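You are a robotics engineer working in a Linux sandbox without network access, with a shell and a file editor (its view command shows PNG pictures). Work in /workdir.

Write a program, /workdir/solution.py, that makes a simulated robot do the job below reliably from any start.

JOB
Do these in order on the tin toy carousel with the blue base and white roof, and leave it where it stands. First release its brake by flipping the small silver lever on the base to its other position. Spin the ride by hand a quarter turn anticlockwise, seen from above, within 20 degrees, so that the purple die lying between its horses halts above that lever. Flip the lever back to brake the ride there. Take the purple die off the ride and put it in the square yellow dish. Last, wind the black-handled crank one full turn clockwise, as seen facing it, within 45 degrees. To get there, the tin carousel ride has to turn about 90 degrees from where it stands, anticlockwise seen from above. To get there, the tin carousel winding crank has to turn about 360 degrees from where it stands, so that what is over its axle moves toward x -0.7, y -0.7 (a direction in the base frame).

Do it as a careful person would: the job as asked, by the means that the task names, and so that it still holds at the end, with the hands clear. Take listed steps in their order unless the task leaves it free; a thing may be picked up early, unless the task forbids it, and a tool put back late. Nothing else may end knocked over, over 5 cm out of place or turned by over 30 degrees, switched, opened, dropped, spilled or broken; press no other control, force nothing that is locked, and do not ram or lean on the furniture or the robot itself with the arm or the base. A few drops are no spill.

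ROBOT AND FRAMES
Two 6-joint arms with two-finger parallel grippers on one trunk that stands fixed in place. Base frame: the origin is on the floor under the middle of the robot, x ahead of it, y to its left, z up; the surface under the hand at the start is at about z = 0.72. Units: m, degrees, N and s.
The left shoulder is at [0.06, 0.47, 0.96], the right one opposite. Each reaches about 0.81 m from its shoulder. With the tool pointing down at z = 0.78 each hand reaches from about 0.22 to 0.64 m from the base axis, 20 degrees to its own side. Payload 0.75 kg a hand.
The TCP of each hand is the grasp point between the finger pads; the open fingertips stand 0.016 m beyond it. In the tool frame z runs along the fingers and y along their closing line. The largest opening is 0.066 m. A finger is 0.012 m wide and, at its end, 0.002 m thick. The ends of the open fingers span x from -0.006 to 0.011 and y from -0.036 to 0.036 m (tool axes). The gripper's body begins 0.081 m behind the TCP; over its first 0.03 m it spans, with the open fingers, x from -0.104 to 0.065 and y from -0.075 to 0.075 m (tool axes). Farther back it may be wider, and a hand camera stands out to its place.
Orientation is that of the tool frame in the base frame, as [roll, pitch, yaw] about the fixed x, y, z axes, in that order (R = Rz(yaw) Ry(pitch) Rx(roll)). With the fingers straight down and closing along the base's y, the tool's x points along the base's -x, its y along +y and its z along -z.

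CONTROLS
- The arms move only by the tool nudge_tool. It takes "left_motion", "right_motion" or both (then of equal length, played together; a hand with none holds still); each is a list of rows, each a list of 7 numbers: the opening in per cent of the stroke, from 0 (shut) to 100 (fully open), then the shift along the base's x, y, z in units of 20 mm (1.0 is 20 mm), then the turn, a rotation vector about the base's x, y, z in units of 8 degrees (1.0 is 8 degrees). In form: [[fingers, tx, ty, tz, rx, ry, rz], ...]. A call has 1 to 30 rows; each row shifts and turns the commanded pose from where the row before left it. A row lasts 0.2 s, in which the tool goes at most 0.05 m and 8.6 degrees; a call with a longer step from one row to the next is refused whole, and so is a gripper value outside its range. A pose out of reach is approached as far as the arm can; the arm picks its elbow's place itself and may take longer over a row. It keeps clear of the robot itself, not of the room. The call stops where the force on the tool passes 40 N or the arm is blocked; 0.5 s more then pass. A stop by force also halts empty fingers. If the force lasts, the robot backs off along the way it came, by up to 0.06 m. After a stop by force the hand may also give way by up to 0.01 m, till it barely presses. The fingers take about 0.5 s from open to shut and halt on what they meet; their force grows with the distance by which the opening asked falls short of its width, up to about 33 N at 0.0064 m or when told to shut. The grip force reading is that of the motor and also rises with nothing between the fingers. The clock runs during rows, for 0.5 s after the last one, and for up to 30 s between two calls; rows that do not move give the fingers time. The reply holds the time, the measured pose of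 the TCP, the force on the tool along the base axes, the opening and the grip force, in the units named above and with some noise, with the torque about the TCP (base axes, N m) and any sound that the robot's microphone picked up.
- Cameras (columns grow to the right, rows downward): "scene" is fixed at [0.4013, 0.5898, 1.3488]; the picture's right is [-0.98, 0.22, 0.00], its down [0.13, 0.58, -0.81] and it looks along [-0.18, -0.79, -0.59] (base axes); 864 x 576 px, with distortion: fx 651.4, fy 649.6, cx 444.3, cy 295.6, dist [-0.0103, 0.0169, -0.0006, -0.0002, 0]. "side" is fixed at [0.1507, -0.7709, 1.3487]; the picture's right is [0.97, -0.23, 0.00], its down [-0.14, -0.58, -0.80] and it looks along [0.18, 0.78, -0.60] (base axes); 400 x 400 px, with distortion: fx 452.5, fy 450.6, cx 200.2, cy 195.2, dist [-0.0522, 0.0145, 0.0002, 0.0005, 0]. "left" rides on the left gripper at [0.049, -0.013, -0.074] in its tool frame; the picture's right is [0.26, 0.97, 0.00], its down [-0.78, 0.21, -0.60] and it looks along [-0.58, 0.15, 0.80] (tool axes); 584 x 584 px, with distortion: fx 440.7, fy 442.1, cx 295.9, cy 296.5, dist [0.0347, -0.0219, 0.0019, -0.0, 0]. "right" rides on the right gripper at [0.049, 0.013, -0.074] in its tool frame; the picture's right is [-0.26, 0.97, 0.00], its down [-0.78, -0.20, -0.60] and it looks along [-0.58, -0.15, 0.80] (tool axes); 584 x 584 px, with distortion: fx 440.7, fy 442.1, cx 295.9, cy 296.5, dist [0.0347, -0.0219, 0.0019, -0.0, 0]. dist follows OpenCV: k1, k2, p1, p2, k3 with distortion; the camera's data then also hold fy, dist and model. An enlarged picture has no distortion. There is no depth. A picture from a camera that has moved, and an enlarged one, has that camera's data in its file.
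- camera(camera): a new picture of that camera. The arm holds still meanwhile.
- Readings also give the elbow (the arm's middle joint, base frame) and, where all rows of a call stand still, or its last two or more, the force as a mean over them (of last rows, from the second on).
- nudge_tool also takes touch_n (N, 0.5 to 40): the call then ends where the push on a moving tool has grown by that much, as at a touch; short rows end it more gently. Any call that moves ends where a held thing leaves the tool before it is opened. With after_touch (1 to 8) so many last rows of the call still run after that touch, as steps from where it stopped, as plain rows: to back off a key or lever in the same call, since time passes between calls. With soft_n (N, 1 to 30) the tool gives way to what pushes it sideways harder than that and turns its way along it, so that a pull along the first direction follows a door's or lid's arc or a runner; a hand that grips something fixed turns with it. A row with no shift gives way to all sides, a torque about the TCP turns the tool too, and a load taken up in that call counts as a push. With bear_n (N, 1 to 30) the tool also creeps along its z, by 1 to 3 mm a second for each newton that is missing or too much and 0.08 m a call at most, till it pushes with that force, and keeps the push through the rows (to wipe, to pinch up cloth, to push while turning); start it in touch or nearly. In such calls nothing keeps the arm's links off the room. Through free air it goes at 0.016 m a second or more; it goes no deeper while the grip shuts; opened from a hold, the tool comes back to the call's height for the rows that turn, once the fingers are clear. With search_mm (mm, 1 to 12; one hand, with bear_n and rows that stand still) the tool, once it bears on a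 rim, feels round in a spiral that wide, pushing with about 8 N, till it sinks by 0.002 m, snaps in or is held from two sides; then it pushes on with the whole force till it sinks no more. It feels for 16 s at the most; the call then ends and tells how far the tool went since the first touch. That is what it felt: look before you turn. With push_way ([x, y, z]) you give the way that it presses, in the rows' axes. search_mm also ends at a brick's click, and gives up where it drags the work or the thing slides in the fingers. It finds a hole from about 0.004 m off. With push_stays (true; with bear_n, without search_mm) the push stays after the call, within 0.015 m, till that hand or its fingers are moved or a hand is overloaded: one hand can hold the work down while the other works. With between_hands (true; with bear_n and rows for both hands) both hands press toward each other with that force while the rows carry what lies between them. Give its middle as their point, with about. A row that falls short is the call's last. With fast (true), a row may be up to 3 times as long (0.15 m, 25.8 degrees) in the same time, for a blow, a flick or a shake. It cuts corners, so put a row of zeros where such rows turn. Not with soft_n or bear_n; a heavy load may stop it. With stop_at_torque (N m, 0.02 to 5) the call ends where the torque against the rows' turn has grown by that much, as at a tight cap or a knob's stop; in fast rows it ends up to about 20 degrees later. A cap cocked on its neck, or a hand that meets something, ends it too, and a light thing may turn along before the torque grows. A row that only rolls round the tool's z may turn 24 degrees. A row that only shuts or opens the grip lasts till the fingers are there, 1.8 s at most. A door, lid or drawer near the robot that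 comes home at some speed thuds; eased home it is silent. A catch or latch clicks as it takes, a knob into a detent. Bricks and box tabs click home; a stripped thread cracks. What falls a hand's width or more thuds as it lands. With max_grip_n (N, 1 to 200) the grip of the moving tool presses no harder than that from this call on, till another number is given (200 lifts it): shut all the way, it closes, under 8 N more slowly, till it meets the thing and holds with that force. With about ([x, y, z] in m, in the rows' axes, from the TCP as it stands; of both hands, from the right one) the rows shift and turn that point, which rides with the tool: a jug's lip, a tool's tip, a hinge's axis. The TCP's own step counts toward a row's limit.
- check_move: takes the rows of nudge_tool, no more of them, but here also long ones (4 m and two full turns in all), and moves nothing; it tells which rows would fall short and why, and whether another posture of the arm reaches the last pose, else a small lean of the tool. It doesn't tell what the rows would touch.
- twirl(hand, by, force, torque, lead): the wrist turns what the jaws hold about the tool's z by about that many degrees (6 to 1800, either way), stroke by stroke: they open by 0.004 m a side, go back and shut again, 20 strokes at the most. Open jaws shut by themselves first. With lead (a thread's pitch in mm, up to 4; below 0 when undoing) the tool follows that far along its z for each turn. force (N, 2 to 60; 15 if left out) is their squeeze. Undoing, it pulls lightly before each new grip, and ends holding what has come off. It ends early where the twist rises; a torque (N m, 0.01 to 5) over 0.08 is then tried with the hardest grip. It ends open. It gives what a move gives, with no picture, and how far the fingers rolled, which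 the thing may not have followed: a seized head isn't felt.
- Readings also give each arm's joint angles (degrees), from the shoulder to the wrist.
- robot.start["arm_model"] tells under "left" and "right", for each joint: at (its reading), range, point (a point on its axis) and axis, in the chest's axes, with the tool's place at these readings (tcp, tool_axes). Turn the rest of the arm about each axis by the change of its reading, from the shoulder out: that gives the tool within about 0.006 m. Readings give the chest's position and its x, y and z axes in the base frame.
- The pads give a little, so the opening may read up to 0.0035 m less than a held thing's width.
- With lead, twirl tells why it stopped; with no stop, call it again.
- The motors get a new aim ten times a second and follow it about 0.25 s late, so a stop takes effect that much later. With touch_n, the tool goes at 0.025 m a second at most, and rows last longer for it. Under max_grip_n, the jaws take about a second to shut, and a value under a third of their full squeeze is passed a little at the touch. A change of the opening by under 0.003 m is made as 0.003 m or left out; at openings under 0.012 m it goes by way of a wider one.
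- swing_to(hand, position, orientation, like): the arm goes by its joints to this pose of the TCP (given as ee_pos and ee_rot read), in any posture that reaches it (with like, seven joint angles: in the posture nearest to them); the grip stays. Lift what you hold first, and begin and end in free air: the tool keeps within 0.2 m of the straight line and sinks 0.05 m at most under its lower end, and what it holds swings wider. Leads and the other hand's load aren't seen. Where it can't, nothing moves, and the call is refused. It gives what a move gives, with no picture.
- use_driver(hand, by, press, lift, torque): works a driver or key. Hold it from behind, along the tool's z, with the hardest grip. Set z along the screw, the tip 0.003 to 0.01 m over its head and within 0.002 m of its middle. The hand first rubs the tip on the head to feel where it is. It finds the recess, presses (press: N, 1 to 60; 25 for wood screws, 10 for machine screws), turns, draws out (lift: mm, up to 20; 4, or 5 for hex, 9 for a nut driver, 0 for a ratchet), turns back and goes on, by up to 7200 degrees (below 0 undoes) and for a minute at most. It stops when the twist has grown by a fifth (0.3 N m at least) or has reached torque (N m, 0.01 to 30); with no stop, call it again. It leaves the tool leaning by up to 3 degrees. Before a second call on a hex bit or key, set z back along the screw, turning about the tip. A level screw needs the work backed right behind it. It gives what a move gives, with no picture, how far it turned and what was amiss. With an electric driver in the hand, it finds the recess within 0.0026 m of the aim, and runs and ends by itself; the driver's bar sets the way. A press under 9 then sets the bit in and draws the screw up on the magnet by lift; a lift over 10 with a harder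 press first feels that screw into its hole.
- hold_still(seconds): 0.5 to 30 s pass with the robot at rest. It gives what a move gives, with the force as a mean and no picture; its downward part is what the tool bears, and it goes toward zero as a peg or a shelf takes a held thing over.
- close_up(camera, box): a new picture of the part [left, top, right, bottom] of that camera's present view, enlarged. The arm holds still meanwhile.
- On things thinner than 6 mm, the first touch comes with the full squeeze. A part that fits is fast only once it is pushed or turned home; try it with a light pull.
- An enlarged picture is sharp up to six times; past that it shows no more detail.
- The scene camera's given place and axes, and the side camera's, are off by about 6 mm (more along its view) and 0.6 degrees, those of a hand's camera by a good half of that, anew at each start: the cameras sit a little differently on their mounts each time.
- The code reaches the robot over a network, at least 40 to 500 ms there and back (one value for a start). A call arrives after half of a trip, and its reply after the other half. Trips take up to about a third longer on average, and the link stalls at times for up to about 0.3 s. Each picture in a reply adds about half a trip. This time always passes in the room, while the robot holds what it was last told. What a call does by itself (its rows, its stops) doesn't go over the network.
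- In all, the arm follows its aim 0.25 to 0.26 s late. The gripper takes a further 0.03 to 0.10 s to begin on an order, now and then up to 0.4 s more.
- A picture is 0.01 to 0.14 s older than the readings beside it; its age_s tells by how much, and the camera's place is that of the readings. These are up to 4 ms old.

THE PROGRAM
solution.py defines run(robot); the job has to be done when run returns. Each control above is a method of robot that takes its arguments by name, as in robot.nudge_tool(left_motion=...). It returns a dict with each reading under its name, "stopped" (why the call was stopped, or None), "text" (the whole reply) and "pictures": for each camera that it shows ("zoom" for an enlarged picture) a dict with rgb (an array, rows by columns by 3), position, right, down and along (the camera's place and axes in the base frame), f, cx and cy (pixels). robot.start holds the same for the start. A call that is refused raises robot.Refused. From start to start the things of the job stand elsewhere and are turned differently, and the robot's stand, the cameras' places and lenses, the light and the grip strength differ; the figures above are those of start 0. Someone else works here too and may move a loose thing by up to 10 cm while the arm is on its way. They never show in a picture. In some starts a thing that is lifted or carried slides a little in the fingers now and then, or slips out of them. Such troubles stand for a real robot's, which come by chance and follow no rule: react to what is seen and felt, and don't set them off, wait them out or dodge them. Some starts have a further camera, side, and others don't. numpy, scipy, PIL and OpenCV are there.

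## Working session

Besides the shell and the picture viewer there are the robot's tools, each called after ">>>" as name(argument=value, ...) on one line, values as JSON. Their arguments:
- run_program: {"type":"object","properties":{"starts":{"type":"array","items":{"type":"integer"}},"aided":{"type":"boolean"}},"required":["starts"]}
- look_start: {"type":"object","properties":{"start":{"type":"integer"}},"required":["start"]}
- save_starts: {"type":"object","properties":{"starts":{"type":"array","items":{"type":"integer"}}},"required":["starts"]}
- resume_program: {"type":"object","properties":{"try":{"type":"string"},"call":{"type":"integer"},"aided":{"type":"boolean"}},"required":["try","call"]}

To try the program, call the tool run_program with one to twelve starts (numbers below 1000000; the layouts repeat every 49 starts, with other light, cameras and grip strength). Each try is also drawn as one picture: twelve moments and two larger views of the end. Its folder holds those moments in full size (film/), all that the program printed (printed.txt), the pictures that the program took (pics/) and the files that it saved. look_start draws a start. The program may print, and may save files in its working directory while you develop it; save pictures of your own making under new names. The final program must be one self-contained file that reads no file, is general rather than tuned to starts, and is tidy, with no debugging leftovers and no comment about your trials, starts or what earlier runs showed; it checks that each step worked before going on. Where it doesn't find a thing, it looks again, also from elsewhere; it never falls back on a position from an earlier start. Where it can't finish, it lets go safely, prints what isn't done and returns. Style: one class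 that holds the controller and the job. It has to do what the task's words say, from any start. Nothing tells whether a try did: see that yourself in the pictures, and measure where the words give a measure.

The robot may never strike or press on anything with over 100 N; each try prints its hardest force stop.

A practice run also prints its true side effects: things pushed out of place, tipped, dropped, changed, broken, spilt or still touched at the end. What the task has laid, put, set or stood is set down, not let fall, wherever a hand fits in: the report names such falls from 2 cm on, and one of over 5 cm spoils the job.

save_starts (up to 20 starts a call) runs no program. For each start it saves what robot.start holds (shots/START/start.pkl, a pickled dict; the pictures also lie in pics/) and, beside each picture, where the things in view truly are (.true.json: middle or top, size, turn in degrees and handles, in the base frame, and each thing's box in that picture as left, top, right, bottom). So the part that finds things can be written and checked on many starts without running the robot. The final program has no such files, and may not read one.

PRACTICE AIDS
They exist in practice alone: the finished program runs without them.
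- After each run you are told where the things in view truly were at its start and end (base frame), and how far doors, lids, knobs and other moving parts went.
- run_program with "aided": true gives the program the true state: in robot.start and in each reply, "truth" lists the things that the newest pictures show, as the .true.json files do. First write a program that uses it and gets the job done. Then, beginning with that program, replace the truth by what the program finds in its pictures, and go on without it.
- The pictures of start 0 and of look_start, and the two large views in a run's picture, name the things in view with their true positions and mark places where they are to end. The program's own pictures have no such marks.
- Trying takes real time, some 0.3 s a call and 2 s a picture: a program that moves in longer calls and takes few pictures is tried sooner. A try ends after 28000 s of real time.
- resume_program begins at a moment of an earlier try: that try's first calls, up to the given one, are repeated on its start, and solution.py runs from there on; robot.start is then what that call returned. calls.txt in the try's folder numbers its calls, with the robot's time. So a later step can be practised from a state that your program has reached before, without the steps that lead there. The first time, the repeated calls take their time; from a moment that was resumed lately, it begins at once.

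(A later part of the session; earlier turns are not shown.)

```bash
cd /workdir/src; cat c_kin.py; cat d_ctrl.py
```

```text
# ---------------------------------------------------------------- kinematics

def make_arm(start, hand):
    model = start["arm_model"][hand]
    chest = frame(start["chest position"], Rotation.from_matrix(np.array(start["chest axes"]).T).as_matrix())
    axes = np.array(model["axis"])[JOINTS] @ chest[:3, :3].T
    axes /= np.linalg.norm(axes, axis=1, keepdims=True)
    tool = chest @ frame(model["tcp"], Rotation.from_matrix(np.array(model["tool_axes"]).T).as_matrix())
    return SimpleNamespace(hand=hand, zero=np.radians(model["at"])[JOINTS], limits=np.radians(model["range"])[JOINTS],
                           points=apply(chest, np.array(model["point"])[JOINTS]), axes=axes, tool=tool,
                           cross=np.array([np.cross(np.eye(3), axis) for axis in axes]))


def chain(arm, joints):
    """The tool's pose, and a point on each joint's axis and that axis."""
    angles = (joints - arm.zero)[:, None, None]
    turns = np.eye(3) + np.sin(angles) * arm.cross + (1 - np.cos(angles)) * (arm.cross @ arm.cross)
    rotation, shift, points, axes = np.eye(3), np.zeros(3), [], []
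    for point, axis, joint_turn in zip(arm.points, arm.axes, turns):
        points.append(rotation @ point + shift)
        axes.append(rotation @ axis)
        rotation = rotation @ joint_turn
        shift = points[-1] - rotation @ point
    return frame(shift, rotation) @ arm.tool, np.array(points), np.array(axes)


def forward(arm, joints):
    return chain(arm, joints)[0]


def solve(arm, pose, seed):
    """The joints near the seed that give the pose, or None."""
    joints, weights = np.array(seed, float), np.repeat([1, 0.2], 3)
    for _ in range(40):
        tool, points, axes = chain(arm, joints)
        error = step_between(tool, pose) * weights
        if np.linalg.norm(error) < 2e-5:
            inside = (joints > arm.limits[:, 0] + 0.02).all() and (joints < arm.limits[:, 1] - 0.02).all()
            return joints if inside else None
        slopes = np.c_[np.cross(axes, tool[:3, 3] - points), axes].T * weights[:, None]
        step = slopes.T @ np.linalg.solve(slopes @ slopes.T + 1e-6 * np.eye(6), error)
        joints += step * min(1, 0.3 / np.abs(step).max())
    return None


def straight(start, end, spacing=0.01):
    """Poses along the straight line from start (left out) to end."""
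    step = step_between(start, end)
    count = int(max(np.linalg.norm(step[:3]), 0.2 * np.linalg.norm(step[3:])) / spacing) + 1
    return [displaced(start, step * k / count) for k in range(1, count + 1)]


def track(arm, poses, joints):
    """Joints that follow the poses from the given ones on without a jump, or None."""
    path = [joints]
    for pose in poses:
        path.append(solve(arm, pose, path[-1]))
        if path[-1] is None or np.abs(path[-1] - path[-2]).max() > 0.35:
            return None
    return path[1:]


def postures(arm, pose):
    """The sets of joints, elbow up, that give the pose: one for each way of bending the wrist."""
    wrist = apply(pose @ inverse(arm.tool), arm.points[4])
    joints = np.array([np.radians(azimuth_of(wrist - arm.points[1])) * arm.axes[0, 2], 0.3, 1.7, 0, 0, 0])
    for _ in range(8):
        _, points, axes = chain(arm, joints)
        slopes = np.cross(axes[:3], points[4] - points[:3]).T
        joints[:3] += np.linalg.lstsq(slopes, wrist - points[4], rcond=None)[0].clip(-0.5, 0.5)
    if np.linalg.norm(wrist - points[4]) > 0.002:
        return []
    bend = np.arccos(np.clip(forward(arm, joints)[:3, 2] @ pose[:3, 2], -1, 1))
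    found = []
    for way in (1, -1):
        seed = np.r_[joints[:3], 0, way * bend, 0]
        for joint, tool_axis in ((3, 2), (5, 0)):
            tool, _, axes = chain(arm, seed)
            seed[joint] = signed_angle(tool[:3, tool_axis], pose[:3, tool_axis], axes[joint])
        found.append(solve(arm, pose, seed))
    return [joints for joints in found if joints is not None]


def signed_angle(first, second, axis):
    return np.arctan2(np.cross(first, second) @ axis, first @ second - (first @ axis) * (second @ axis))


# ---------------------------------------------------------------- clearance

def shell(low, high, spacing=0.012):
    """Points on the faces of a box."""
    points = grid(*[np.linspace(a, b, int((b - a) / spacing) + 2) for a, b in zip(low, high)])
    return points[(np.isclose(points, low) | np.isclose(points, high)).any(1)]


HAND_BODY = np.r_[shell((-0.025, -0.075, -0.105), (0.025, 0.075, -0.078)),
                  shell((-0.104, -0.025, -0.125), (-0.025, 0.025, -0.085)),
                  shell((0.025, -0.03, -0.1), (0.066, 0.03, -0.07)),
                  shell((-0.04, -0.035, -0.2), (0.03, 0.035, -0.105), 0.02)]


def finger_points(width):
    """Points on the edges of both fingers."""
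    back = np.linspace(0, 0.094, 20)
    xs = [np.interp(back, (0, 0.063), ends) for ends in np.linspace((-0.004, -0.028), (0.01, 0.028), 5)]
    ys = [width / 2 + np.interp(back, (0, 0.063), ends) for ends in ((0, 0), (0.002, 0.0274))]
    return np.concatenate([np.c_[x, side * y, 0.016 - back] for x in xs for y in ys for side in (1, -1)])


def link_points(arm, joints):
    """Points along the middle of the arm from above the elbow to the wrist."""
    points = chain(arm, joints)[1]
    return np.r_[np.linspace(points[1], points[2], 4)[2:], np.linspace(points[2], points[4], 12)]


def box_distance(points, low, high):
    beyond = np.maximum(np.array(low) - points, points - np.array(high))
    return np.linalg.norm(beyond.clip(0), axis=-1) + beyond.max(-1).clip(None, 0)


def carousel_distance(points, crank):
    """Distances from the drum, the column, the roof and the crank; points in the carousel's frame."""
    section = np.c_[np.hypot(points[:, 0], points[:, 1]), points[:, 2]]
    cone = np.maximum((section - (ROOF_R, 0.2518)) @ (0.46, 0.89), box_distance(section, (-1, ROOF_Z), (ROOF_R, 0.32)))
    parts = [box_distance(section, (-1, -1), (DRUM_R, RIM_Z)), box_distance(section, (-1, 0.1), (RIM_R, RIM_Z)),
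             box_distance(section, (-1, 0), (DECK_R, DECK_Z)), box_distance(section, (-1, 0), (COLUMN_R, ROOF_Z)), cone]
    if crank is not None:
        local = apply(inverse(crank_frame(crank)), points)
        parts += [box_distance(local, corners.min(0), corners.max(0)) for _, corners in CRANK]
    return np.min(parts, 0)


def horse_distance(points, ride):
    """Distances from the horses' stands, poles, legs, bodies and heads; points in the carousel's frame."""
    parts = []
    for azimuth in HORSE_AZIMUTHS:
        local = apply(inverse(turn(Z, ride + azimuth) @ frame(HORSE_R * X)), points)
        section = np.c_[np.hypot(local[:, 0], local[:, 1]), local[:, 2]]
        parts += [box_distance(section, (-1, 0), (0.021, 0.12)), box_distance(section, (-1, 0), (0.002, ROOF_Z)),
                  box_distance(local, (-0.005, -0.014, 0), (0.005, 0.014, 0.15)) - 0.004,
                  box_distance(local, (0, -0.0165, 0.151), (0, 0.0165, 0.157)) - 0.009,
                  box_distance(local, (-0.007, -0.039, 0.168), (0.007, -0.008, 0.193))]
    return np.min(parts, 0)


class Unfinished(Exception):
    """A try at a step has failed."""


class CarouselJob:
    """The controller of both arms and the job. Poses are in the carousel's frame unless said otherwise."""

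    PARK = np.radians([10, -25, 105, 0, 100, 10])
    LEADS = np.radians([[-0.1, -1.8, -0.9, -0.2, -0.1, -0.2], [0.1, 0.0, 0.0, 0.2, 0.1, 0.2]])
    LEARNING = np.array([0.3, 0.9, 0.7, 0.15, 0.25, 0.15])
    STIFFNESS = np.array([150, 150, 150, 90, 90, 90])
    YAW, RIDE, CRANK = 3, 4, 5

    def __init__(self, robot):
        self.robot = robot
        self.arms = {hand: make_arm(robot.start, hand) for hand in HANDS}
        self.left, self.right = self.arms.values()
        self.fixed_cameras = [name for name in ("scene", "side") if name in robot.start["pictures"]]
        self.read(robot.start)
        # The estimate: the carousel's x, y, z and yaw, the angles of its ride and its crank,
        # then for each arm six joint offsets and the seat of its camera.
        self.state = np.zeros(30)
        arm_spread = np.r_[np.radians([1.2, 1, 1, 3, 2, 3.5]), [0.004] * 3, [0.006] * 3]
        self.covariance = np.diag(np.r_[0, 0, 0.003, 0, 3, 3, arm_spread, arm_spread] ** 2)
        self.lever, self.die, self.dish, self.table = -LEVER_SWING, None, None, None
        self.located, self.setbacks, self.random = False, 0, np.random.default_rng(0)
        for index, arm in enumerate(self.arms.values()):
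            arm.offsets, arm.seat = slice(6 + 12 * index, 12 + 12 * index), slice(12 + 12 * index, 18 + 12 * index)
            arm.home, arm.command, arm.opening, arm.leads = arm.joints, arm.joints, arm.width, self.LEADS.copy()
            arm.other, arm.way_out, arm.parked, arm.calibrated = self.arms[HANDS[1 - index]], [], False, False
            arm.view = make_view(robot.start["pictures"][arm.hand])
            self.seat_camera(arm)

    @property
    def ride(self):
        return self.state[self.RIDE]

    @property
    def crank(self):
        return self.state[self.CRANK]

    def toy(self, state=None):
        """The carousel's frame in the base frame."""
        x, y, z, yaw = (self.state if state is None else state)[:4]
        return frame((x, y, TABLE_Z + z)) @ turn(Z, yaw)

    def solids(self):
        return carousel(self.lever, self.ride, self.crank)

    def doubt(self, shift=0.0, yaw=0.0, ride=0.0, crank=0.0):
        """Widens the estimate's spread, after something may have moved."""
        self.covariance[:6, :6] += np.diag(np.array([shift, shift, 0, yaw, ride, crank]) ** 2)

    # ------------------------------------------------------------ moving

    def read(self, reply):
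        self.reply = reply
        for hand, arm in self.arms.items():
            arm.joints = np.radians(reply[f"{hand}_joint angles"])[JOINTS]
            axes = Rotation.from_euler("xyz", reply[f"{hand}_ee_rot"], degrees=True).as_matrix()
            self.refine_joints(arm, frame(reply[f"{hand}_ee_pos"], axes), 0.005)
            arm.width = reply[f"{hand}_gripper_width"]

    @staticmethod
    def refine_joints(arm, reading, limit):
        """The tool's pose is read more finely than the joints are."""
        arm.reading, finer = reading, solve(arm, reading, arm.joints)
        if finer is not None and np.abs(finer - arm.joints).max() < limit:
            arm.joints = finer

    def true_joints(self, arm):
        return arm.joints + self.state[arm.offsets]

    def tool(self, arm):
        """Where the tool truly is."""
        return inverse(self.toy()) @ forward(arm, self.true_joints(arm))

    def send(self, arm, commands, pause=2, **options):
        """Plays a list of motor commands, split into rows that the robot takes. Tells whether all of them ran."""
        rows = []
        for command in commands:
            start, poses = arm.command, [forward(arm, arm.command)]
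            size = step_between(poses[0], forward(arm, command))
            count = int(max(np.linalg.norm(size[:3]) / 0.04, np.linalg.norm(size[3:]) / 0.13)) + 1
            poses += [forward(arm, start + (command - start) * k / count) for k in range(1, count + 1)]
            rows += [step_between(a, b) / np.repeat([0.02, np.radians(8)], 3) for a, b in zip(poses, poses[1:])]
            arm.command = command
        percent = float(np.clip(100 * arm.opening / STROKE, 0, 100))
        rows = [[percent, *row.tolist()] for row in rows + [np.zeros(6)] * pause]
        for first in range(0, len(rows), 30):
            self.read(self.robot.nudge_tool(**{f"{arm.hand}_motion": rows[first:first + 30]}, **options))
            if self.reply["stopped"]:
                arm.command, arm.other.command = arm.joints, arm.other.joints
                return False
        return True

    def grip(self, arm, opening, force=200):
        arm.opening = opening
        self.send(arm, [], pause=5, max_grip_n=force)

    def follow(self, arm, poses, pushes=None):
        """Goes through the poses, pushing with the given forces. Tells whether it got through.

        Each motor is led by as much as friction and weight hold it back; free moves refine these leads.
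        """
        path = track(arm, [self.toy() @ pose for pose in poses], self.true_joints(arm))
        if path is None:
            raise Unfinished(f"the {arm.hand} arm can't reach")
        commands, here, lead, way = [], arm.joints, np.clip(arm.command - arm.joints, *arm.leads), np.zeros(6)
        for index, joints in enumerate(path):
            step = joints - self.state[arm.offsets] - here
            moving = np.abs(step) > 0.001
            here, way = here + moving * step, np.where(moving, np.sign(step), way)
            lead = np.where(moving, np.where(way > 0, arm.leads[1], arm.leads[0]), lead)
            commands.append(here + lead)
            if pushes is not None:
                tool, points, axes = chain(arm, joints)
                commands[-1] += np.cross(axes, tool[:3, 3] - points) @ self.toy()[:3, :3] @ pushes[index] / self.STIFFNESS
        done = self.send(arm, commands)
        if done and pushes is None:
            change = self.LEARNING * np.clip(here - arm.joints, -0.03, 0.03)
            arm.leads += change * np.array([way < 0, way > 0]) + 0.4 * change * np.array([way > 0, way < 0])
            arm.leads = np.sort(np.clip(arm.leads, self.LEADS - 0.03, self.LEADS + 0.03), axis=0)
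        return done

    def glide(self, arm, pose, tolerance=0.002, spacing=0.01, corrections=3, shortfall=0.004):
        """Moves the tool along a straight line and corrects what is left of the way."""
        for poses in [straight(self.tool(arm), pose, spacing)] + [[pose]] * corrections:
            if not self.follow(arm, poses):
                raise Unfinished(f"the {arm.hand} hand was stopped")
            error = step_between(self.tool(arm), pose)
            distance = np.linalg.norm(error[:3])
            if distance < tolerance and np.linalg.norm(error[3:]) < 0.01 + 5 * tolerance:
                return
        if distance > tolerance + shortfall:
            raise Unfinished(f"the {arm.hand} hand is held back")

    def swing(self, arm, joints, longest=1.2):
        """Goes by the joints to true joint positions; in shorter swings where the robot refuses a long one."""
        start = self.true_joints(arm)
        lead = np.where(joints > start, arm.leads[1], arm.leads[0])
        arm.parked = False
        for stop in np.linspace(start, joints, int(np.abs(joints - start).max() / longest) + 2)[1:]:
            command = stop - self.state[arm.offsets] + lead
            pose = forward(arm, command)
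            try:
                self.read(self.robot.swing_to(
                    hand=arm.hand, position=pose[:3, 3].tolist(), like=np.insert(np.degrees(command), 2, 0).tolist(),
                    orientation=Rotation.from_matrix(pose[:3, :3]).as_euler("xyz", degrees=True).tolist()))
            except self.robot.Refused:
                if longest < 0.3:
< truncated lines 297-343 >
... (goal - start) * share
            tool, points, axes = chain(arm, joints)
            outward = polar(1, azimuth_of((tool - self.toy())[:3, 3]))
            sizes = self.random.uniform(0, size, 3) * np.r_[1, self.random.integers(0, 2, 2)]
            shift = sizes @ [Z, -tool[:3, 2], outward] + self.random.normal(0, size / 10, 3)
            slopes = np.cross(axes[:3], tool[:3, 3] - points[:3]).T
            return joints + np.r_[np.linalg.lstsq(slopes, shift, rcond=None)[0].clip(-0.8, 0.8), 0, 0, 0]

        ends = [(joints, room(joints)) for joints in (start, goal)]
        routes = [(), (0.5,), (0,), (1,), (0.1, 0.9), (0, 1)] * 60
        for attempt, shares in enumerate(routes):
            stops = [detour(share, min(0.25, 0.06 + 0.004 * attempt)) for share in shares] + [goal]
            inside = all((arm.limits[:, 0] < stop).all() and (stop < arm.limits[:, 1]).all() for stop in stops)
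            wanted = np.interp(attempt, (30, 300), (0.04, 0.015))
            if inside and all(clear(first, second, wanted) for first, second in zip([start] + stops, stops)):
                for stop in stops:
                    self.swing(arm, stop)
                return
        raise Unfinished(f"there is no clear way for the {arm.hand} arm")

    def choose(self, arm, plans):
        """The best of some plans that the arm can carry out, with the joints at its first pose, or None.

        A plan has a list of tool poses and a merit, in metres of clearance. Stretched or straight joints
        and long swings count against it; after setbacks chance has a say, so that other plans get tried.
        """
        best, distances = None, self.surroundings(arm)
        for plan in plans:
            plan.merit += self.random.normal(0, 0.0004 * self.setbacks)
        for plan in sorted(plans, key=lambda plan: -plan.merit):
            if best and plan.merit < best.score + 0.002:
                break
            poses = [self.toy() @ pose for ends in zip(plan.poses, plan.poses[1:]) for pose in straight(*ends, 0.025)]
            for joints in postures(arm, self.toy() @ plan.poses[0]):
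                path = track(arm, poses, joints)
                if path is None:
                    continue
                path = np.array([joints] + path)
                slack = np.min([path - arm.limits[:, 0], arm.limits[:, 1] - path])
                score = plan.merit - (0.04 * max(0, 0.45 - np.abs(path[:, 4]).min()) + 0.04 * max(0, 0.25 - slack)
                                      + 0.02 * max(0, 0.9 - path[:, 2].min())
                                      + 0.0004 * np.abs(joints - self.true_joints(arm)).sum())
                if ((not best or score > best.score)
                        and min(self.link_room(arm, distances, joints) for joints in path[::2]) > 0.01):
                    best = SimpleNamespace(**vars(plan), score=score, joints=joints)
        return best

    def begin(self, arm, plan):
        """Takes the hand to a plan's first pose."""
        if plan is None:
            raise Unfinished(f"the {arm.hand} hand finds no way to its work")
        if plan.opening != arm.opening:
            self.grip(arm, plan.opening)
        self.travel(arm, plan.joints)

    def back_out(self, arm):
        """Leaves a tight place by the way that was noted on going in."""
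        while arm.way_out:
            try:
                self.follow(arm, straight(self.tool(arm), arm.way_out.pop(0), 0.012))
            except Unfinished:
                continue

    def park(self, arm):
        self.back_out(arm)
        if not arm.parked:
            (self.travel if self.located else self.swing)(arm, self.PARK)
            arm.parked = True

    def face(self, arm, target, distance, azimuths, elevations, marks=None):
        """Brings the hand's camera to look at a point, with the marks in sight if it can. Tells whether it got there."""
        aim = frame(arm.mount[:3, 3], Rotation.align_vectors([arm.mount[:3, :3] @ (0, -0.22, 1)], [Z])[0].as_matrix())
        marks, distances, plans = [target] if marks is None else marks, self.surroundings(arm), []
        for azimuth, elevation, roll in grid(azimuths, elevations, range(0, 360, 45)):
            pose = tool_pose(target, azimuth + 180, elevation, roll) @ frame(-distance * Z) @ inverse(aim)
            room = min(self.hand_room(distances, [pose], arm.opening))
            view = SimpleNamespace(pose=pose @ arm.mount, covers=self.covers(arm, 0.006), focal=1.25 * arm.view.focal,
                                   centre=arm.view.centre, size=arm.view.size)
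            if room > 0.025:
                merit = (0.2 * min(room, 0.05) + 0.1 * in_sight(view, marks).mean()
                         + self.random.normal(0, 0.003 * self.setbacks))
                plans.append(SimpleNamespace(poses=[pose], merit=merit))
        plan = self.choose(arm, plans)
        if plan:
            self.travel(arm, plan.joints)
        return plan is not None

    # ------------------------------------------------------------ seeing

    def mount(self, arm, state):
        return displaced(arm.mount, state[arm.seat])

    def covers(self, arm, margin):
        """The fingers in the frame of the hand's camera."""
        return placed(inverse(self.mount(arm, self.state)), fingers(arm.width, margin))

    def camera_pose(self, arm, state):
        return inverse(self.toy(state)) @ forward(arm, arm.joints + state[arm.offsets]) @ self.mount(arm, state)

    def seat_camera(self, arm):
        """Finds from the fingers' outlines where the camera sits on the hand."""
        arm.mount = inverse(arm.reading) @ arm.view.pose

        def build(seat):
            return placed(inverse(frame(seat) @ arm.mount), fingers(arm.width))

        span = np.linspace(-0.009, 0.009, 13)
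        seats = grid(span, span, span[::2])
        guess = seats[np.argmax(shift_scores(arm.view, build(np.zeros(3)), -seats @ arm.mount[:3, :3], 5))]
        result = fit(arm.view, build, guess, np.zeros(3), 0.004 ** 2 * np.eye(3), (12, 8, 5))
        if result.match > 0.4:
            index = np.arange(3) + arm.seat.start
            self.state[index] = result.values
            self.covariance[index, index] = 0.0007 ** 2

    def take_view(self, camera):
        view = make_view(self.robot.camera(camera=camera)["pictures"][camera])
        if camera in self.arms:
            arm = self.arms[camera]
            self.refine_joints(arm, view.pose @ inverse(arm.mount), 0.02)
            view.pose, view.covers = self.camera_pose(arm, self.state), self.covers(arm, 0.002)
        else:
            view.pose = inverse(self.toy()) @ view.pose
        view.camera = camera
        return view

    def close_up(self, view, point, radius):
        """An enlarged picture of what lies around a point in the view that was taken last."""
        point = apply(inverse(view.pose), point)
        half = np.clip(radius * view.focal[0] / point[2], view.size[0] / 12, view.size[1] / 3)
        middle = np.clip(project(view, point), half, view.size - 1 - half)
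        reply = self.robot.close_up(camera=view.camera, box=np.r_[middle - half, middle + half].astype(int).tolist())
        zoom = make_view(reply["pictures"]["zoom"])
        zoom.pose = view.pose @ inverse(view.given_pose) @ zoom.given_pose
        zoom.covers = placed(inverse(zoom.pose) @ view.pose, view.covers)
        return zoom

    def sight(self, arm, state):
        """The camera's pose, and how that pose and the angles of ride and crank change with the estimate."""
        pose = self.camera_pose(arm, state)
        slopes = np.array([step_between(pose, self.camera_pose(arm, state + step)) / 1e-5
                           for step in 1e-5 * np.eye(len(state))]).T
        return pose, np.r_[slopes, np.eye(len(state))[[self.RIDE, self.CRANK]]]

    def look(self, arm, strict=True):
        """Fits the carousel to a new picture of the hand's camera and refines the estimate with it."""
        view = self.take_view(arm.hand)
        self.doubt(0.0005, 0.15, 0.1, 0.1)
        self.covariance[arm.offsets, arm.offsets] += 0.002 ** 2 * np.eye(6)
        noise = np.diag(np.repeat([0.0004, 0.0015, 0.7], [3, 3, 2]) ** 2)
        pose, slopes = self.sight(arm, self.state)
        spread = 2 * slopes @ self.covariance @ slopes.T + 9 * noise

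        def build(values):
            solids = carousel(self.lever, self.ride + values[6], self.crank + values[7])
            return placed(inverse(displaced(pose, values)), solids)

        span = np.linspace(-1, 1, 13) * min(0.045, 2 * np.sqrt(np.diag(spread)[:3].max()))
        shifts = grid(span, span, span[::2])
        shift = shifts[np.argmax(shift_scores(view, build(np.zeros(8)), shifts, 6))]
        result = fit(view, build, np.r_[-pose[:3, :3] @ shift, np.zeros(5)], np.zeros(8), spread, (30, 20, 12, 8, 5))
        view.result = result
        if result.points < 30 or (result.match < 0.45 and not strict):
            return view
        if result.match < 0.45:
            self.located = False
            raise Unfinished("the carousel isn't where it was")
        seen = displaced(pose, result.values)
        error = np.linalg.inv(result.information + np.diag([1.0] * 6 + [1e-4] * 2)) + noise
        state = self.state
        for _ in range(3):
            pose, slopes = self.sight(arm, state)
            gain = self.covariance @ slopes.T @ np.linalg.inv(slopes @ self.covariance @ slopes.T + error)
            miss = np.r_[step_between(pose, seen), result.values[6:]]
            miss[:6] += slopes[:6] @ (state - self.state)
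            state = self.state + gain @ miss
        self.state, self.covariance = state, self.covariance - gain @ slopes @ self.covariance
        view.pose = self.camera_pose(arm, state)
        return view

    def search(self, view):
        """Looks for the carousel all over a picture and takes its place from there. Tells whether it is found."""
        to_camera = inverse(self.toy() @ view.pose)
        span = np.linspace(-0.1, 0.1, 21)
        shifts, fits = grid(span, span, [0, ], [0]), []

        def build(values):
            return placed(to_camera @ self.toy(values), self.solids())

        def refit(guess, reaches):
            return fit(view, build, guess, guess, np.diag(np.array([0.03, 0.03, 0.005, 3]) ** 2), reaches)

        for middle in grid((0.42, 0.62), (-0.2, 0, 0.2), [0], [self.state[self.YAW]]):
            scores = shift_scores(view, build(middle), shifts[:, :3] @ to_camera[:3, :3].T, 6)
            fits.append((scores.max(), middle + shifts[np.argmax(scores)]))
        best = max((refit(guess, (16, 10, 6)) for _, guess in sorted(fits, key=lambda pair: -pair[0])[:3]),
                   key=lambda result: result.hits * result.match)
        turns = np.arange(-40, 41, 4)
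        scores = scan(view, lambda yaw: placed(view.pose, build(best.values + (0, 0, 0, yaw))), turns)
        best = refit(best.values + (0, 0, 0, turns[np.argmax(scores - 0.0005 * np.abs(turns))]), (6, 4))
        view.result = best
        if best.match < 0.5 or best.hits < 60:
            return False
        self.state[[0, 1, self.YAW]] = best.values[[0, 1, 3]]
        self.doubt(0.012, 3)
        return True

    def locate(self):
        """Finds the carousel with a fixed camera, or else with a hand's camera from high above."""
        for arm in self.arms.values():
            self.park(arm)
        for camera in self.fixed_cameras + list(HANDS):
            if camera in self.arms:
                self.swing(self.arms[camera], self.arms[camera].home)
            found = self.search(self.take_view(camera))
            if camera in self.arms:
                self.park(self.arms[camera])
            if found:
                self.located, self.left.calibrated, self.right.calibrated = True, False, False
                return
        raise Unfinished("the carousel isn't to be seen")

    def survey(self, arm):
        """Looks at the whole carousel from the front. The left hand reads off its crank, the right its lever."""
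        self.back_out(arm)
        if not self.located:
            self.locate()
        self.park(arm.other)
        if not self.holds_die(arm) and arm.opening < STROKE:
            self.grip(arm, STROKE)
        marks = [polar(0.155, 180, 0.03), polar(0.155, 180, 0.07), polar(0.195, CRANK_AZIMUTH, 0.01)] * 3
        marks += [polar(0.1, azimuth, z) for azimuth in (120, 180, 240) for z in (0.11, 0.17)] + [polar(0.12, 180, 0.25)]
        azimuths = (150, 165, 180) if arm is self.left else (175, 190, 205)
        if not self.face(arm, polar(0.08, 165, 0.09), 0.34, azimuths, (20, 30), marks):
            raise Unfinished(f"the {arm.hand} hand gets no view of the carousel")
        view = self.look(arm)
        self.read_ride(view)
        (self.read_crank if arm is self.left else self.read_lever)(view)
        arm.calibrated = True
        return self.look(arm)

    def read_lever(self, view):
        """Seen from above, only the lowered lever hides the blue of the base at the place of the lowered end."""
        end = grid(np.linspace(-0.025, -0.017, 5), (-0.002, 0, 0.002), [0])
        samples = [colour_at(view, "not blue", apply(lever_frame(angle), end)) for angle in (-LEVER_SWING, LEVER_SWING)]
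        view.lever_scores = lowered, raised = [sample.sum() / len(end) for sample in samples]
        if len(samples[0]) < len(end) or not (lowered > 0.7 or lowered < 0.4 < raised):
            raise Unfinished("the lever isn't to be seen")
        self.lever = -LEVER_SWING if lowered > 0.7 else LEVER_SWING

    def read_crank(self, view):
        angles = self.crank + np.arange(-180, 180, 6)
        view.crank_scores = scores = scan(view, lambda angle: placed(crank_frame(angle), CRANK) + unlit(BASE), angles)
        if scores.max() < 0.3:
            raise Unfinished("the crank isn't to be seen")
        self.reset_angle(self.CRANK, angles[np.argmax(scores)], 9)

    def read_ride(self, view):
        """The outlines tell the ride's angle up to quarter turns; the horses' colours tell the rest."""
        angles = self.ride + np.arange(-45, 45, 3)
        view.ride_scores = scores = scan(view, lambda angle: placed(turn(Z, angle), RIDE) + unlit(BASE), angles)
        angles = angles[np.argmax(scores)] + np.array([0, 90, -90, 180])
        flank, votes = grid([HORSE_R], np.linspace(-0.012, 0.012, 5), (0.152, 0.158)), np.array([4.0, 0, 0, 0])
        for index, angle in enumerate(angles):
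            for azimuth, colour in HORSE_COLOURS:
                if abs(wrapped(angle + azimuth - azimuth_of(view.pose[:3, 3]))) < 85:
                    votes[index] += (colour_at(view, colour, apply(turn(Z, angle + azimuth), flank)) - 0.3).sum()
        view.quarter_scores = votes
        self.reset_angle(self.RIDE, angles[np.argmax(votes)], 4.5)

    def reset_angle(self, index, angle, slack):
        if abs(angle - self.state[index]) > slack:
            self.state[index] = angle
            self.covariance[index, index] += (1.5 * slack) ** 2
```

```bash
cd /workdir/src; cat f_job.py
```

```text
    def ready(self, arm):
        """Makes sure that the arm has had a look at the whole carousel since it was last located."""
        if not (self.located and arm.calibrated):
            self.survey(arm)

    # ------------------------------------------------------------ holding the carousel

    def steady(self, arm):
        """Presses the shut fingertips on the rim of the base: lever and crank are stiff enough to shift the toy."""
        distances, plans = self.surroundings(arm), []
        azimuths, sign = ((125, 135), -1) if arm is self.left else ((205, 215, 225), 1)
        for azimuth, aside, pitch, roll in grid(azimuths, (0, 15, 30), (35, 45), (-90, 90)):
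            press = pad_pose(polar(0.122, azimuth, RIM_Z), azimuth + 180 + sign * aside, pitch, roll, 0)
            poses = [frame(polar(0.05, azimuth, 0.03)) @ press, frame(0.01 * Z) @ press, press]
            merit = min(0.02, self.hand_room(distances, poses, 0)[0]) - 0.00005 * (aside + abs(azimuth - azimuths[0]))
            plans.append(SimpleNamespace(poses=poses, opening=0.0, merit=merit))
        plan = self.choose(arm, plans)
        self.begin(arm, plan)
        self.look(arm)
        arm.way_out = plan.poses[1::-1]
        self.glide(arm, plan.poses[1], 0.003)
        self.look(arm)
        self.glide(arm, frame(0.002 * Z) @ plan.poses[2])
        for push in (6, 10, 14, 17, 20):
            if not self.follow(arm, [plan.poses[2]], [-push * Z]):
                raise Unfinished("the press on the rim was stopped")
            if np.linalg.norm(self.reply[f"{arm.hand}_force"]) > 27:
                break
        if np.linalg.norm((self.tool(arm) - plan.poses[2])[:3, 3]) > 0.008:
            raise Unfinished("the fingertips have missed the rim")

    # ------------------------------------------------------------ the lever

    @staticmethod
    def lever_plan(goal, heading, pitch):
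        """A finger's pad lifts the lever from below; the back of the shut fingers presses it down.

        The hand is twisted till the pad lies level along the lever, so that it meets the lever's very end.
        The pad slides outward as it lifts, since its friction would otherwise hold that end back.
        """
        way = np.sign(goal)
        opening, aside = (0.04, 0.02) if way > 0 else (0.0, 0.007)
        twist = np.degrees(np.arctan(np.sin(np.radians(pitch)) / np.tan(np.radians(heading))))

        def pose(angle, gap=0.0, back=0.0, slid=0.0):
            corner = apply(lever_frame(angle), (-0.0275 if way > 0 else -0.025, -0.005 * (way > 0), -way * (0.0025 + gap)))
            return pad_pose(corner + (way > 0) * (0.005 - slid) * X, heading, pitch, -90 - twist, 0.012) @ frame((0, aside, -back))

        return SimpleNamespace(opening=opening, pose=pose, poses=[
            frame(0.04 * Z) @ pose(-goal, 0.006, 0.08), pose(-goal, 0.006, 0.035), pose(-goal, 0.006), pose(goal, slid=0.008)])

    def flip_lever(self, goal):
        arm, way = self.right, np.sign(goal)
        distances, plans = self.surroundings(arm), []
        for heading, pitch in grid(range(35, 70, 5), range(23, 42, 3)):
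            plan = self.lever_plan(goal, heading, pitch)
            body, tips = self.hand_room(distances, plan.poses, plan.opening)
            slant = -plan.poses[2][:3, 2] @ lever_frame(-LEVER_SWING)[:3, 2]
            plan.merit, plan.name = min(body, 0.016) + min(tips, 0.008) - 0.025 * slant, (heading, pitch, body, tips)
            plans.append(plan)
        plan = self.choose(arm, plans)
        self.begin(arm, plan)
        self.look(arm)
        arm.way_out = plan.poses[1::-1]
        self.glide(arm, plan.poses[1], 0.003)
        self.look(arm)
        self.glide(arm, plan.poses[2], spacing=0.006)
        for push in range(2, 32, 2):
            angle = np.degrees(np.arcsin(np.clip((self.tool(arm) - plan.pose(0))[2, 3] / 0.025, -1, 1)))
            if angle * way > 15 or "click" in self.reply.get("heard", ""):
                break
            angle = np.clip(angle + 10 * way, -20, 20)
            self.follow(arm, [plan.pose(angle, slid=min(0.008, 0.001 * push))], [way * push * lever_frame(min(angle * way, 0) * way)[:3, 2]])
        self.lever = goal
        arm.way_out = [plan.pose(goal, 0.007, 0, 0.008), plan.pose(goal, 0.007, 0.04, 0.008), plan.poses[0]]
        self.back_out(arm)
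        self.doubt(0.003, 1.5)

    def set_lever(self, goal):
        """Tells whether the lever is at that angle afterwards."""
        for arm in (self.left, self.right) if goal > 0 else (self.right,):
            self.ready(arm)
        if self.lever != goal:
            if goal > 0:
                self.steady(self.left)
            self.flip_lever(goal)
            self.back_out(self.left)
            self.survey(self.right)
        return self.lever == goal

    # ------------------------------------------------------------ the ride

    def drag_roof(self, degrees):
        """Turns the ride with the shut fingertips resting on its roof."""
        arm, radius, height = self.right, 0.095, 0.268
        middle = azimuth_of(apply(inverse(self.toy()), arm.points[1]))
        start, distances, plans = middle - degrees / 2, self.surroundings(arm), []
        for aside, pitch, roll in grid((-25, 0, 25), (25, 40, 55), (0, -90, 90, 180)):
            def pose(angle, lift=0.0, axes=(middle + 180 + aside, pitch, roll)):
                return pad_pose(polar(radius, start + angle, height + lift), *axes, 0)

            poses = [pose(0, 0.045), pose(0), pose(degrees / 2), pose(degrees), pose(degrees, 0.045)]
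            merit = min(0.03, self.hand_room(distances, poses, 0)[0]) - 0.0001 * abs(pitch - 40)
            plans.append(SimpleNamespace(pose=pose, poses=poses, opening=0.0, merit=merit, name=(aside, pitch, roll)))
        plan = self.choose(arm, plans)
        self.begin(arm, plan)
        arm.way_out = [plan.poses[0]]
        self.glide(arm, plan.pose(0, 0.015), 0.004)
        self.follow(arm, [plan.pose(0, lift) for lift in (0.01, 0.005, 0, -0.004)], np.outer((0, 0, -1, -2), Z))
        tip = pad_point(self.tool(arm), 0)
        first, turned, lift = azimuth_of(tip), 0.0, tip[2] - height - 0.001
        self.doubt(0.001, 0.5, 0.05 * abs(degrees) + 2)
        for _ in range(8):
            angles = turned + np.linspace(0.25, 1, 4) * np.clip(degrees - turned, -22, 22)
            arm.way_out = [plan.pose(angles[-1], 0.045)]
            going = self.follow(arm, [plan.pose(angle, lift) for angle in angles], [-4 * Z] * 4)
            turned = wrapped(azimuth_of(pad_point(self.tool(arm), 0)) - first)
            if not going or (degrees - turned) * np.sign(degrees) < 2.5:
                break
        self.state[self.RIDE] += turned
        arm.way_out = [frame(0.045 * Z) @ self.tool(arm)]
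        self.back_out(arm)

    def turn_ride(self):
        """Tells whether the ride is seen to stand a quarter turn on."""
        goal = self.first_ride + 90
        self.ready(self.right)
        for slack in (4, 4, 6, 8):
            if abs(goal - self.ride) > slack:
                self.drag_roof(np.clip(goal - self.ride, -100, 100))
                self.survey(self.right)
        return abs(goal - self.ride) < 10

    # ------------------------------------------------------------ the die

    @staticmethod
    def on_deck(point):
        return np.hypot(*point[:2]) < RIM_R

    def on_table(self, point):
        x, y, _ = apply(inverse(self.table) @ self.toy(), point)
        return np.hypot(*point[:2]) > DRUM_R and -0.3 < x < 0.2 and -0.7 < y < 0.5

    def in_dish(self, point):
        return self.dish is not None and np.abs(apply(inverse(self.dish), point)[:2]).max() < DISH_SIDE / 2

    def spot_die(self, view, near=None):
        """The die on the ride, on the table or in the dish; with near, only within a few centimetres of that pose."""
        for height, place, screens in ((DECK_Z, self.on_deck, []), (0.001, self.on_table, SCREEN)):
            def allowed(point, place=place):
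                return place(point) and (near is None or np.linalg.norm(point - near[:3, 3]) < 0.04)

            die = spot(view, DIE, height + DIE_SIDE / 2, allowed, screens)
            if die is not None:
                return die
        return None

    def spot_dish(self, view):
        dish = spot(view, DISH, 0, self.on_table, SCREEN, 0.4)
        return dish if dish is not None and self.shows_dish(view, dish) else None

    def shows_dish(self, view, dish):
        """Tells whether the picture is yellow just where a dish at that pose would be."""
        span = np.linspace(-0.12, 0.12, 40)
        points = apply(dish, grid(span, span, [0]))
        held = [(None, 1.6 * DIE[0][1] + pad_point(self.tool(arm), 0.005)) for arm in self.arms.values() if self.holds_die(arm)]
        points = points[in_sight(view, points, SCREEN + held)]
        covered, yellow = ~in_sight(view, points, placed(dish, DISH)), colour_at(view, "yellow", points) > 0.5
        view.overlap = ((covered & yellow).sum(), (covered | yellow).sum())
        return (covered & yellow).sum() > 0.75 * max(80, (covered | yellow).sum())

    def table_views(self, hints):
        """Pictures of the table by the hands' cameras: at the poses that are hinted at, then all around."""
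        places = [hint[:3, 3] * (1, 1, 0) for hint in hints if hint is not None]
        places += [apply(inverse(self.toy()) @ self.table, (x, y, 0)) * (1, 1, 0)
                   for x, y in ((-0.08, -0.34), (-0.2, -0.1), (0.08, -0.27), (-0.15, -0.48), (-0.2, 0.12), (0, 0.28))]
        for place in places:
            arm = self.right if apply(self.toy(), place)[1] < 0.1 else self.left
            marks = place + grid((-0.08, 0, 0.08), (-0.08, 0, 0.08), [0])
            self.park(arm.other)
            if self.face(arm, place, 0.32, range(90, 271, 30), (55, 70), marks):
                yield self.take_view(arm.hand)

    def find_dish(self):
        """The fixed cameras only give hints, since the carousel may hide much of the dish from them."""
        hints = [self.spot_dish(self.take_view(camera)) for camera in self.fixed_cameras[::-1]]
        for view in self.table_views(hints + [self.dish]):
            dish = self.spot_dish(view)
            if dish is not None:
                self.dish = dish
                return
        raise Unfinished("the dish isn't to be seen")

    def find_die(self):
        """Looks for the die where it was last known to be, then on the ride, then all over the table."""
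        def views():
            if self.die is not None and not self.on_deck(self.die[:3, 3]):
                yield from islice(self.table_views([self.die]), 1)
            yield self.survey(self.right)
            yield from self.table_views([self.spot_die(self.take_view(camera)) for camera in self.fixed_cameras])
            yield self.survey(self.left)

        for view in views():
            die = self.spot_die(view)
            if die is not None:
                finer, dish = self.spot_die(self.close_up(view, die[:3, 3], 0.035), die), self.spot_dish(view)
                self.die, self.dish = die if finer is None else finer, self.dish if dish is None else dish
                return
        raise Unfinished("the die isn't to be seen")

    def die_plan(self, heading, pitch, overlap, play):
        """On the ride the hand slopes down, then goes in level between two horses; elsewhere it goes along its fingers.

        The fingers clear the die by the play, and their tips pass its nearer side corner by the overlap.
        """
        centre, slant = self.die[:3, 3], np.radians(abs(wrapped(heading - azimuth_of(self.die[:3, 0]), 90)))
        opening = np.ptp(apply(self.die, DIE[0][1]) @ polar(1, heading + 90)) + 2 * play
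        depth = overlap - DIE_SIDE / 2 * (np.cos(slant) - np.sin(slant))
        level = max(0.016, 0.075 - np.hypot(*centre[:2]))

        def pose(back, lift=0.0):
            grasp = pad_pose(self.die[:3, 3] + lift * Z, heading, pitch, 0, depth)
            if self.on_deck(centre):
                return frame(polar(-back, heading, 0.004 + 0.08 * back + max(0, back - level))) @ grasp
            return frame(0.002 * Z) @ grasp @ frame(-back * Z)

        poses = [pose(back) for back in (level + 0.06, level + 0.03, level, 0.01, 0)] + [pose(0.006, 0.004)]
        return SimpleNamespace(opening=opening, pose=pose, poses=poses, level=level, depth=depth, slant=slant,
                               name=(wrapped(heading), pitch, overlap * 1e3, play * 1e3))

    def pick_plans(self, arm):
        centre, distances, plans = self.die[:3, 3], self.surroundings(arm), []
        if self.on_deck(centre):
            gap = azimuth_of(centre) - wrapped(azimuth_of(centre) - self.ride, 90)
            choices = [(heading, pitch, *fit) for heading, pitch in grid(gap + 180 + np.arange(-39, 40, 3), (19, 23))
                       for fit in ((0.004, 0.002), (0.005, 0.003), (0.008, 0.0035), (0.012, 0.0045))]
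        else:
            choices = grid(azimuth_of(self.die[:3, 0]) + np.arange(0, 360, 15), (50, 65, 80), [0.013], [0.009])
        for heading, pitch, overlap, play in choices:
            plan = self.die_plan(heading, pitch, overlap, play)
            body, plan.room = self.hand_room(lambda points: np.minimum(distances(points), self.dish_distance(points)),
                                             plan.poses, plan.opening)
            risk = np.exp(-np.array([0.6 * body, plan.room, play - 0.001]) / 0.002).sum()
            plan.merit = 0.15 * overlap - 0.002 * plan.slant - 0.006 * risk
            plan.name += (body * 1e3, plan.room * 1e3)
            if min(body, plan.room) > -0.006:
                plans.append(plan)
        return plans

    def dish_distance(self, points):
        """Distances from the wall of the dish."""
        local = apply(inverse(self.dish), points)
        section = np.c_[np.abs(local[:, :2]).max(1), local[:, 2]]
        return box_distance(section, (DISH_SIDE / 2 - 0.006, -1), (DISH_SIDE / 2, DISH_HEIGHT))

    def pick_die(self):
        """Takes the die with the hand that gets at it best, and returns that arm. The right one is nearer the dish."""
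        for arm in self.arms.values():
            self.park(arm)
        plans, options = self.pick_plans(self.right), []
        for arm, bonus in ((self.right, 0.006), (self.left, 0)):
            plan = self.choose(arm, plans)
            if plan:
                options.append((plan.score + bonus, arm, plan))
        if not options:
            raise Unfinished("no hand gets at the die")
        _, arm, plan = max(options, key=lambda option: option[0])
        self.ready(arm)
        self.begin(arm, plan)
        self.near_die(arm, plan)
        self.grip(arm, 0)
        arm.depth, arm.way_out = plan.depth, [plan.pose(back, 0.004) for back in (0.006, plan.level, plan.level + 0.06)]
        if not self.holds_die(arm):
            self.grip(arm, plan.opening)
        self.back_out(arm)
        self.doubt(0.002, 1, 3)
        if not self.holds_die(arm):
            raise Unfinished("the die isn't in the fingers")
        return arm

    def near_die(self, arm, plan):
        """Leads the fingers around the die, aiming anew at each stop. The horses may halt the last stretch early."""
        planned, seen = self.die, False
        arm.way_out = [plan.poses[0]]
        for back, tolerance in ((max(plan.level, 0.04), 0.003), (0.016, 0.0015), (0, 0.002)):
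            self.doubt(ride=1.5)
            view = self.look(arm, strict=not seen) if self.on_deck(planned[:3, 3]) else self.take_view(arm.hand)
            die = self.spot_die(view, self.die)
            if die is not None:
                self.die, seen = die, True
            if np.linalg.norm((self.die - planned)[:3, 3]) > 0.015 or (back == 0 and not seen):
                raise Unfinished("the die isn't where it was")
            if back > 0:
                self.glide(arm, plan.pose(back), tolerance, 0.006)
                arm.way_out = [plan.pose(plan.level), plan.poses[0]]
            else:
                self.glide(arm, plan.pose(0), tolerance, 0.004, corrections=1, shortfall=0.01)

    @staticmethod
    def holds_die(arm):
        return arm.opening == 0 and 0.011 < arm.width < 0.028

    def plan_set_down(self, arm, points):
        distances, plans = self.surroundings(arm), []
        for point in points:
            for heading, pitch in grid(range(-180, 180, 20), (45, 55, 70, 85)):
                pose = pad_pose(point + (0, 0, DIE_SIDE * 0.9), heading, pitch, 0, arm.depth)
                poses = [frame(0.06 * Z) @ pose, pose]
                body = self.hand_room(lambda spots: np.minimum(distances(spots), self.dish_distance(spots)), poses, 0.035)[0]
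                if body > 0.006:
                    plans.append(SimpleNamespace(poses=poses, opening=0, merit=min(body, 0.025) + 0.1 * point[0], name=(heading, pitch, body)))
        return self.choose(arm, plans)

    def set_down(self, arm, plan):
        """Lowers the die from the plan's first pose and lets go of it."""
        arm.way_out = [plan.poses[0]]
        self.follow(arm, straight(self.tool(arm), frame(0.008 * Z) @ plan.poses[1]))
        self.follow(arm, straight(self.tool(arm), plan.poses[1], 0.004))
        self.die = frame(pad_point(self.tool(arm), arm.depth))
        self.grip(arm, min(arm.width + 0.016, 0.04))
        self.back_out(arm)

    def lay_aside(self, arm):
        """Lays the die on the table next to the carousel's front, where both hands reach it."""
        points = [apply(inverse(self.toy()) @ self.table, (x, y, 0)) * (1, 1, 0)
                  for x, y in ((-0.14, -0.18), (-0.17, -0.14), (-0.2, -0.09), (-0.21, 0.06))]
        plan = self.plan_set_down(arm, [point for point in points if not self.in_dish(point)])
        self.begin(arm, plan)
        self.set_down(arm, plan)

    def deliver_die(self, arm):
        for _ in range(4):
            plan = self.plan_set_down(arm, [apply(self.dish, DISH_FLOOR * Z)])
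            if plan is None:
                return self.lay_aside(arm)
            self.begin(arm, plan)
            if not self.holds_die(arm):
                self.die = frame(pad_point(self.tool(arm), 0) * (1, 1, 0))
                raise Unfinished("the die has slipped out")
            if self.shows_dish(self.take_view(arm.hand), self.dish):
                return self.set_down(arm, plan)
            self.find_dish()
        raise Unfinished("the dish isn't under the hand")

    def move_die(self):
        """Tells whether the die is seen to lie in the dish."""
        for arm in self.arms.values():
            if self.holds_die(arm):
                self.deliver_die(arm)
        if self.dish is None:
            self.find_dish()
        for _ in range(3):
            self.find_die()
            if self.in_dish(self.die[:3, 3]):
                return True
            self.deliver_die(self.pick_die())
        return False

    # ------------------------------------------------------------ the crank

    def plan_stroke(self, arm, rest):
        """A part of the turn. The handle doesn't spin on its crank, so the hand turns with it about the axle."""
        distances, plans, start, opening = self.surroundings(arm, crank=False), [], self.crank, 0.032
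        for sweep, lean, pitch in grid(np.unique(np.minimum((30, 45, 60), rest)), range(-65, 16, 10), (50, 60, 70)):
            grasp = pad_pose((0.173, 0, -CRANK_THROW), 180, pitch, 0, 0.01)
            grasp[:3, :3] = turn(X, start - lean)[:3, :3] @ grasp[:3, :3]

            def pose(angle, back=0.0, grasp=grasp):
                return crank_frame(angle) @ grasp @ frame(-back * Z)

            poses = [pose(start, 0.06), pose(start), pose(start + sweep / 2), pose(start + sweep), pose(start + sweep, 0.04)]
            body, tips = self.hand_room(distances, poses, opening)
            merit = min(body, 0.015) + 2 * min(tips, 0.003) + 0.0001 * sweep
            plans.append(SimpleNamespace(pose=pose, poses=poses, opening=opening, merit=merit, sweep=sweep, name=(sweep, lean, pitch, body, tips)))
        return self.choose(arm, plans)

    def stroke(self, arm, plan):
        """Grips the handle and leads it on. Where it lags behind, the next stroke pushes harder."""
        self.begin(arm, plan)
        arm.way_out = [plan.poses[0]]
        self.glide(arm, plan.pose(self.crank, 0.035), 0.004)
        self.look(arm, strict=False)
        self.glide(arm, plan.pose(self.crank), 0.003, 0.006)
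        try:
            self.grip(arm, 0)
            if not 0.015 < arm.width < 0.025:
                raise Unfinished("the handle isn't in the fingers")
            grasp, cranks = inverse(crank_frame(self.crank)) @ self.tool(arm), self.crank + np.linspace(0, plan.sweep, 9)[1:]
            done = self.follow(arm, [crank_frame(angle) @ grasp for angle in cranks],
                               [-self.crank_push * crank_frame(angle)[:3, 1] for angle in cranks])
            held, reached = (pad_point(pose, 0.01) * (0, 1, 1) for pose in (grasp, inverse(crank_frame(cranks[-1])) @ self.tool(arm)))
            lag = np.degrees(signed_angle(held, reached, X))
            self.state[self.CRANK] = cranks[-1] - lag
            self.crank_push = min(20, self.crank_push + 4 * (lag > 10))
            self.note('crank', lag)
            if not done:
                raise Unfinished("the stroke was stopped")
        finally:
            self.doubt(0.001, 0.5, 0.3, 6)
            self.grip(arm, plan.opening)
            arm.way_out = [self.tool(arm) @ frame(-0.045 * Z)]
        self.back_out(arm)

    def wind_crank(self):
        """Tells whether the crank is seen to stand one turn on."""
        goal, self.crank_push = self.first_crank + 360, 0.0
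        for arm in (self.right, self.left):
            self.ready(arm)
        if goal - self.crank > 20:
            self.steady(self.right)
            for _ in range(14):
                if goal - self.crank > 12:
                    self.stroke(self.left, self.plan_stroke(self.left, goal - self.crank))
            self.back_out(self.right)
            self.survey(self.left)
        return abs(goal - self.crank) <= 20

    # ------------------------------------------------------------ the job

    def inspect(self):
        """Notes how the carousel stands before anything is done."""
        self.survey(self.left)
        self.survey(self.right)
        self.table = frame(self.toy()[:3, 3])
        self.first_lever, self.first_ride, self.first_crank = self.lever, self.ride, self.crank
        return True

    def run(self):
        steps = [("finding the carousel", self.inspect),
                 ("releasing the brake", lambda: self.set_lever(-self.first_lever)),
                 ("turning the ride", self.turn_ride),
                 ("braking the ride", lambda: self.set_lever(self.first_lever)),
                 ("putting the die in the dish", self.move_die),
                 ("winding the crank", self.wind_crank)]
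        while steps and self.setbacks < 6:
            try:
                self.note('step', steps[0][0])
                if not steps[0][1]():
                    raise Unfinished("it hasn't come out right")
                steps, self.setbacks = steps[1:], 0
            except (Unfinished, self.robot.Refused) as problem:
                print(f"Setback in {steps[0][0]}: {problem}")
                self.setbacks += 1
                self.recover()
        self.finish()
        print("Not done: " + ", ".join(name for name, _ in steps) if steps else "The job is done.")

    def recover(self):
        for arm in (self.left, self.right):
            self.back_out(arm)
        self.left.calibrated = self.right.calibrated = False
        self.doubt(0.005, 2)

    def finish(self):
        """Lays down what is still held and takes both hands clear."""
        for arm in self.arms.values():
            for action in ([self.lay_aside] if self.holds_die(arm) else []) + [self.park]:
                try:
                    action(arm)
                except (Unfinished, self.robot.Refused) as problem:
                    print(f"While clearing away: {problem}")

    def note(self, *words):
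        pass
```

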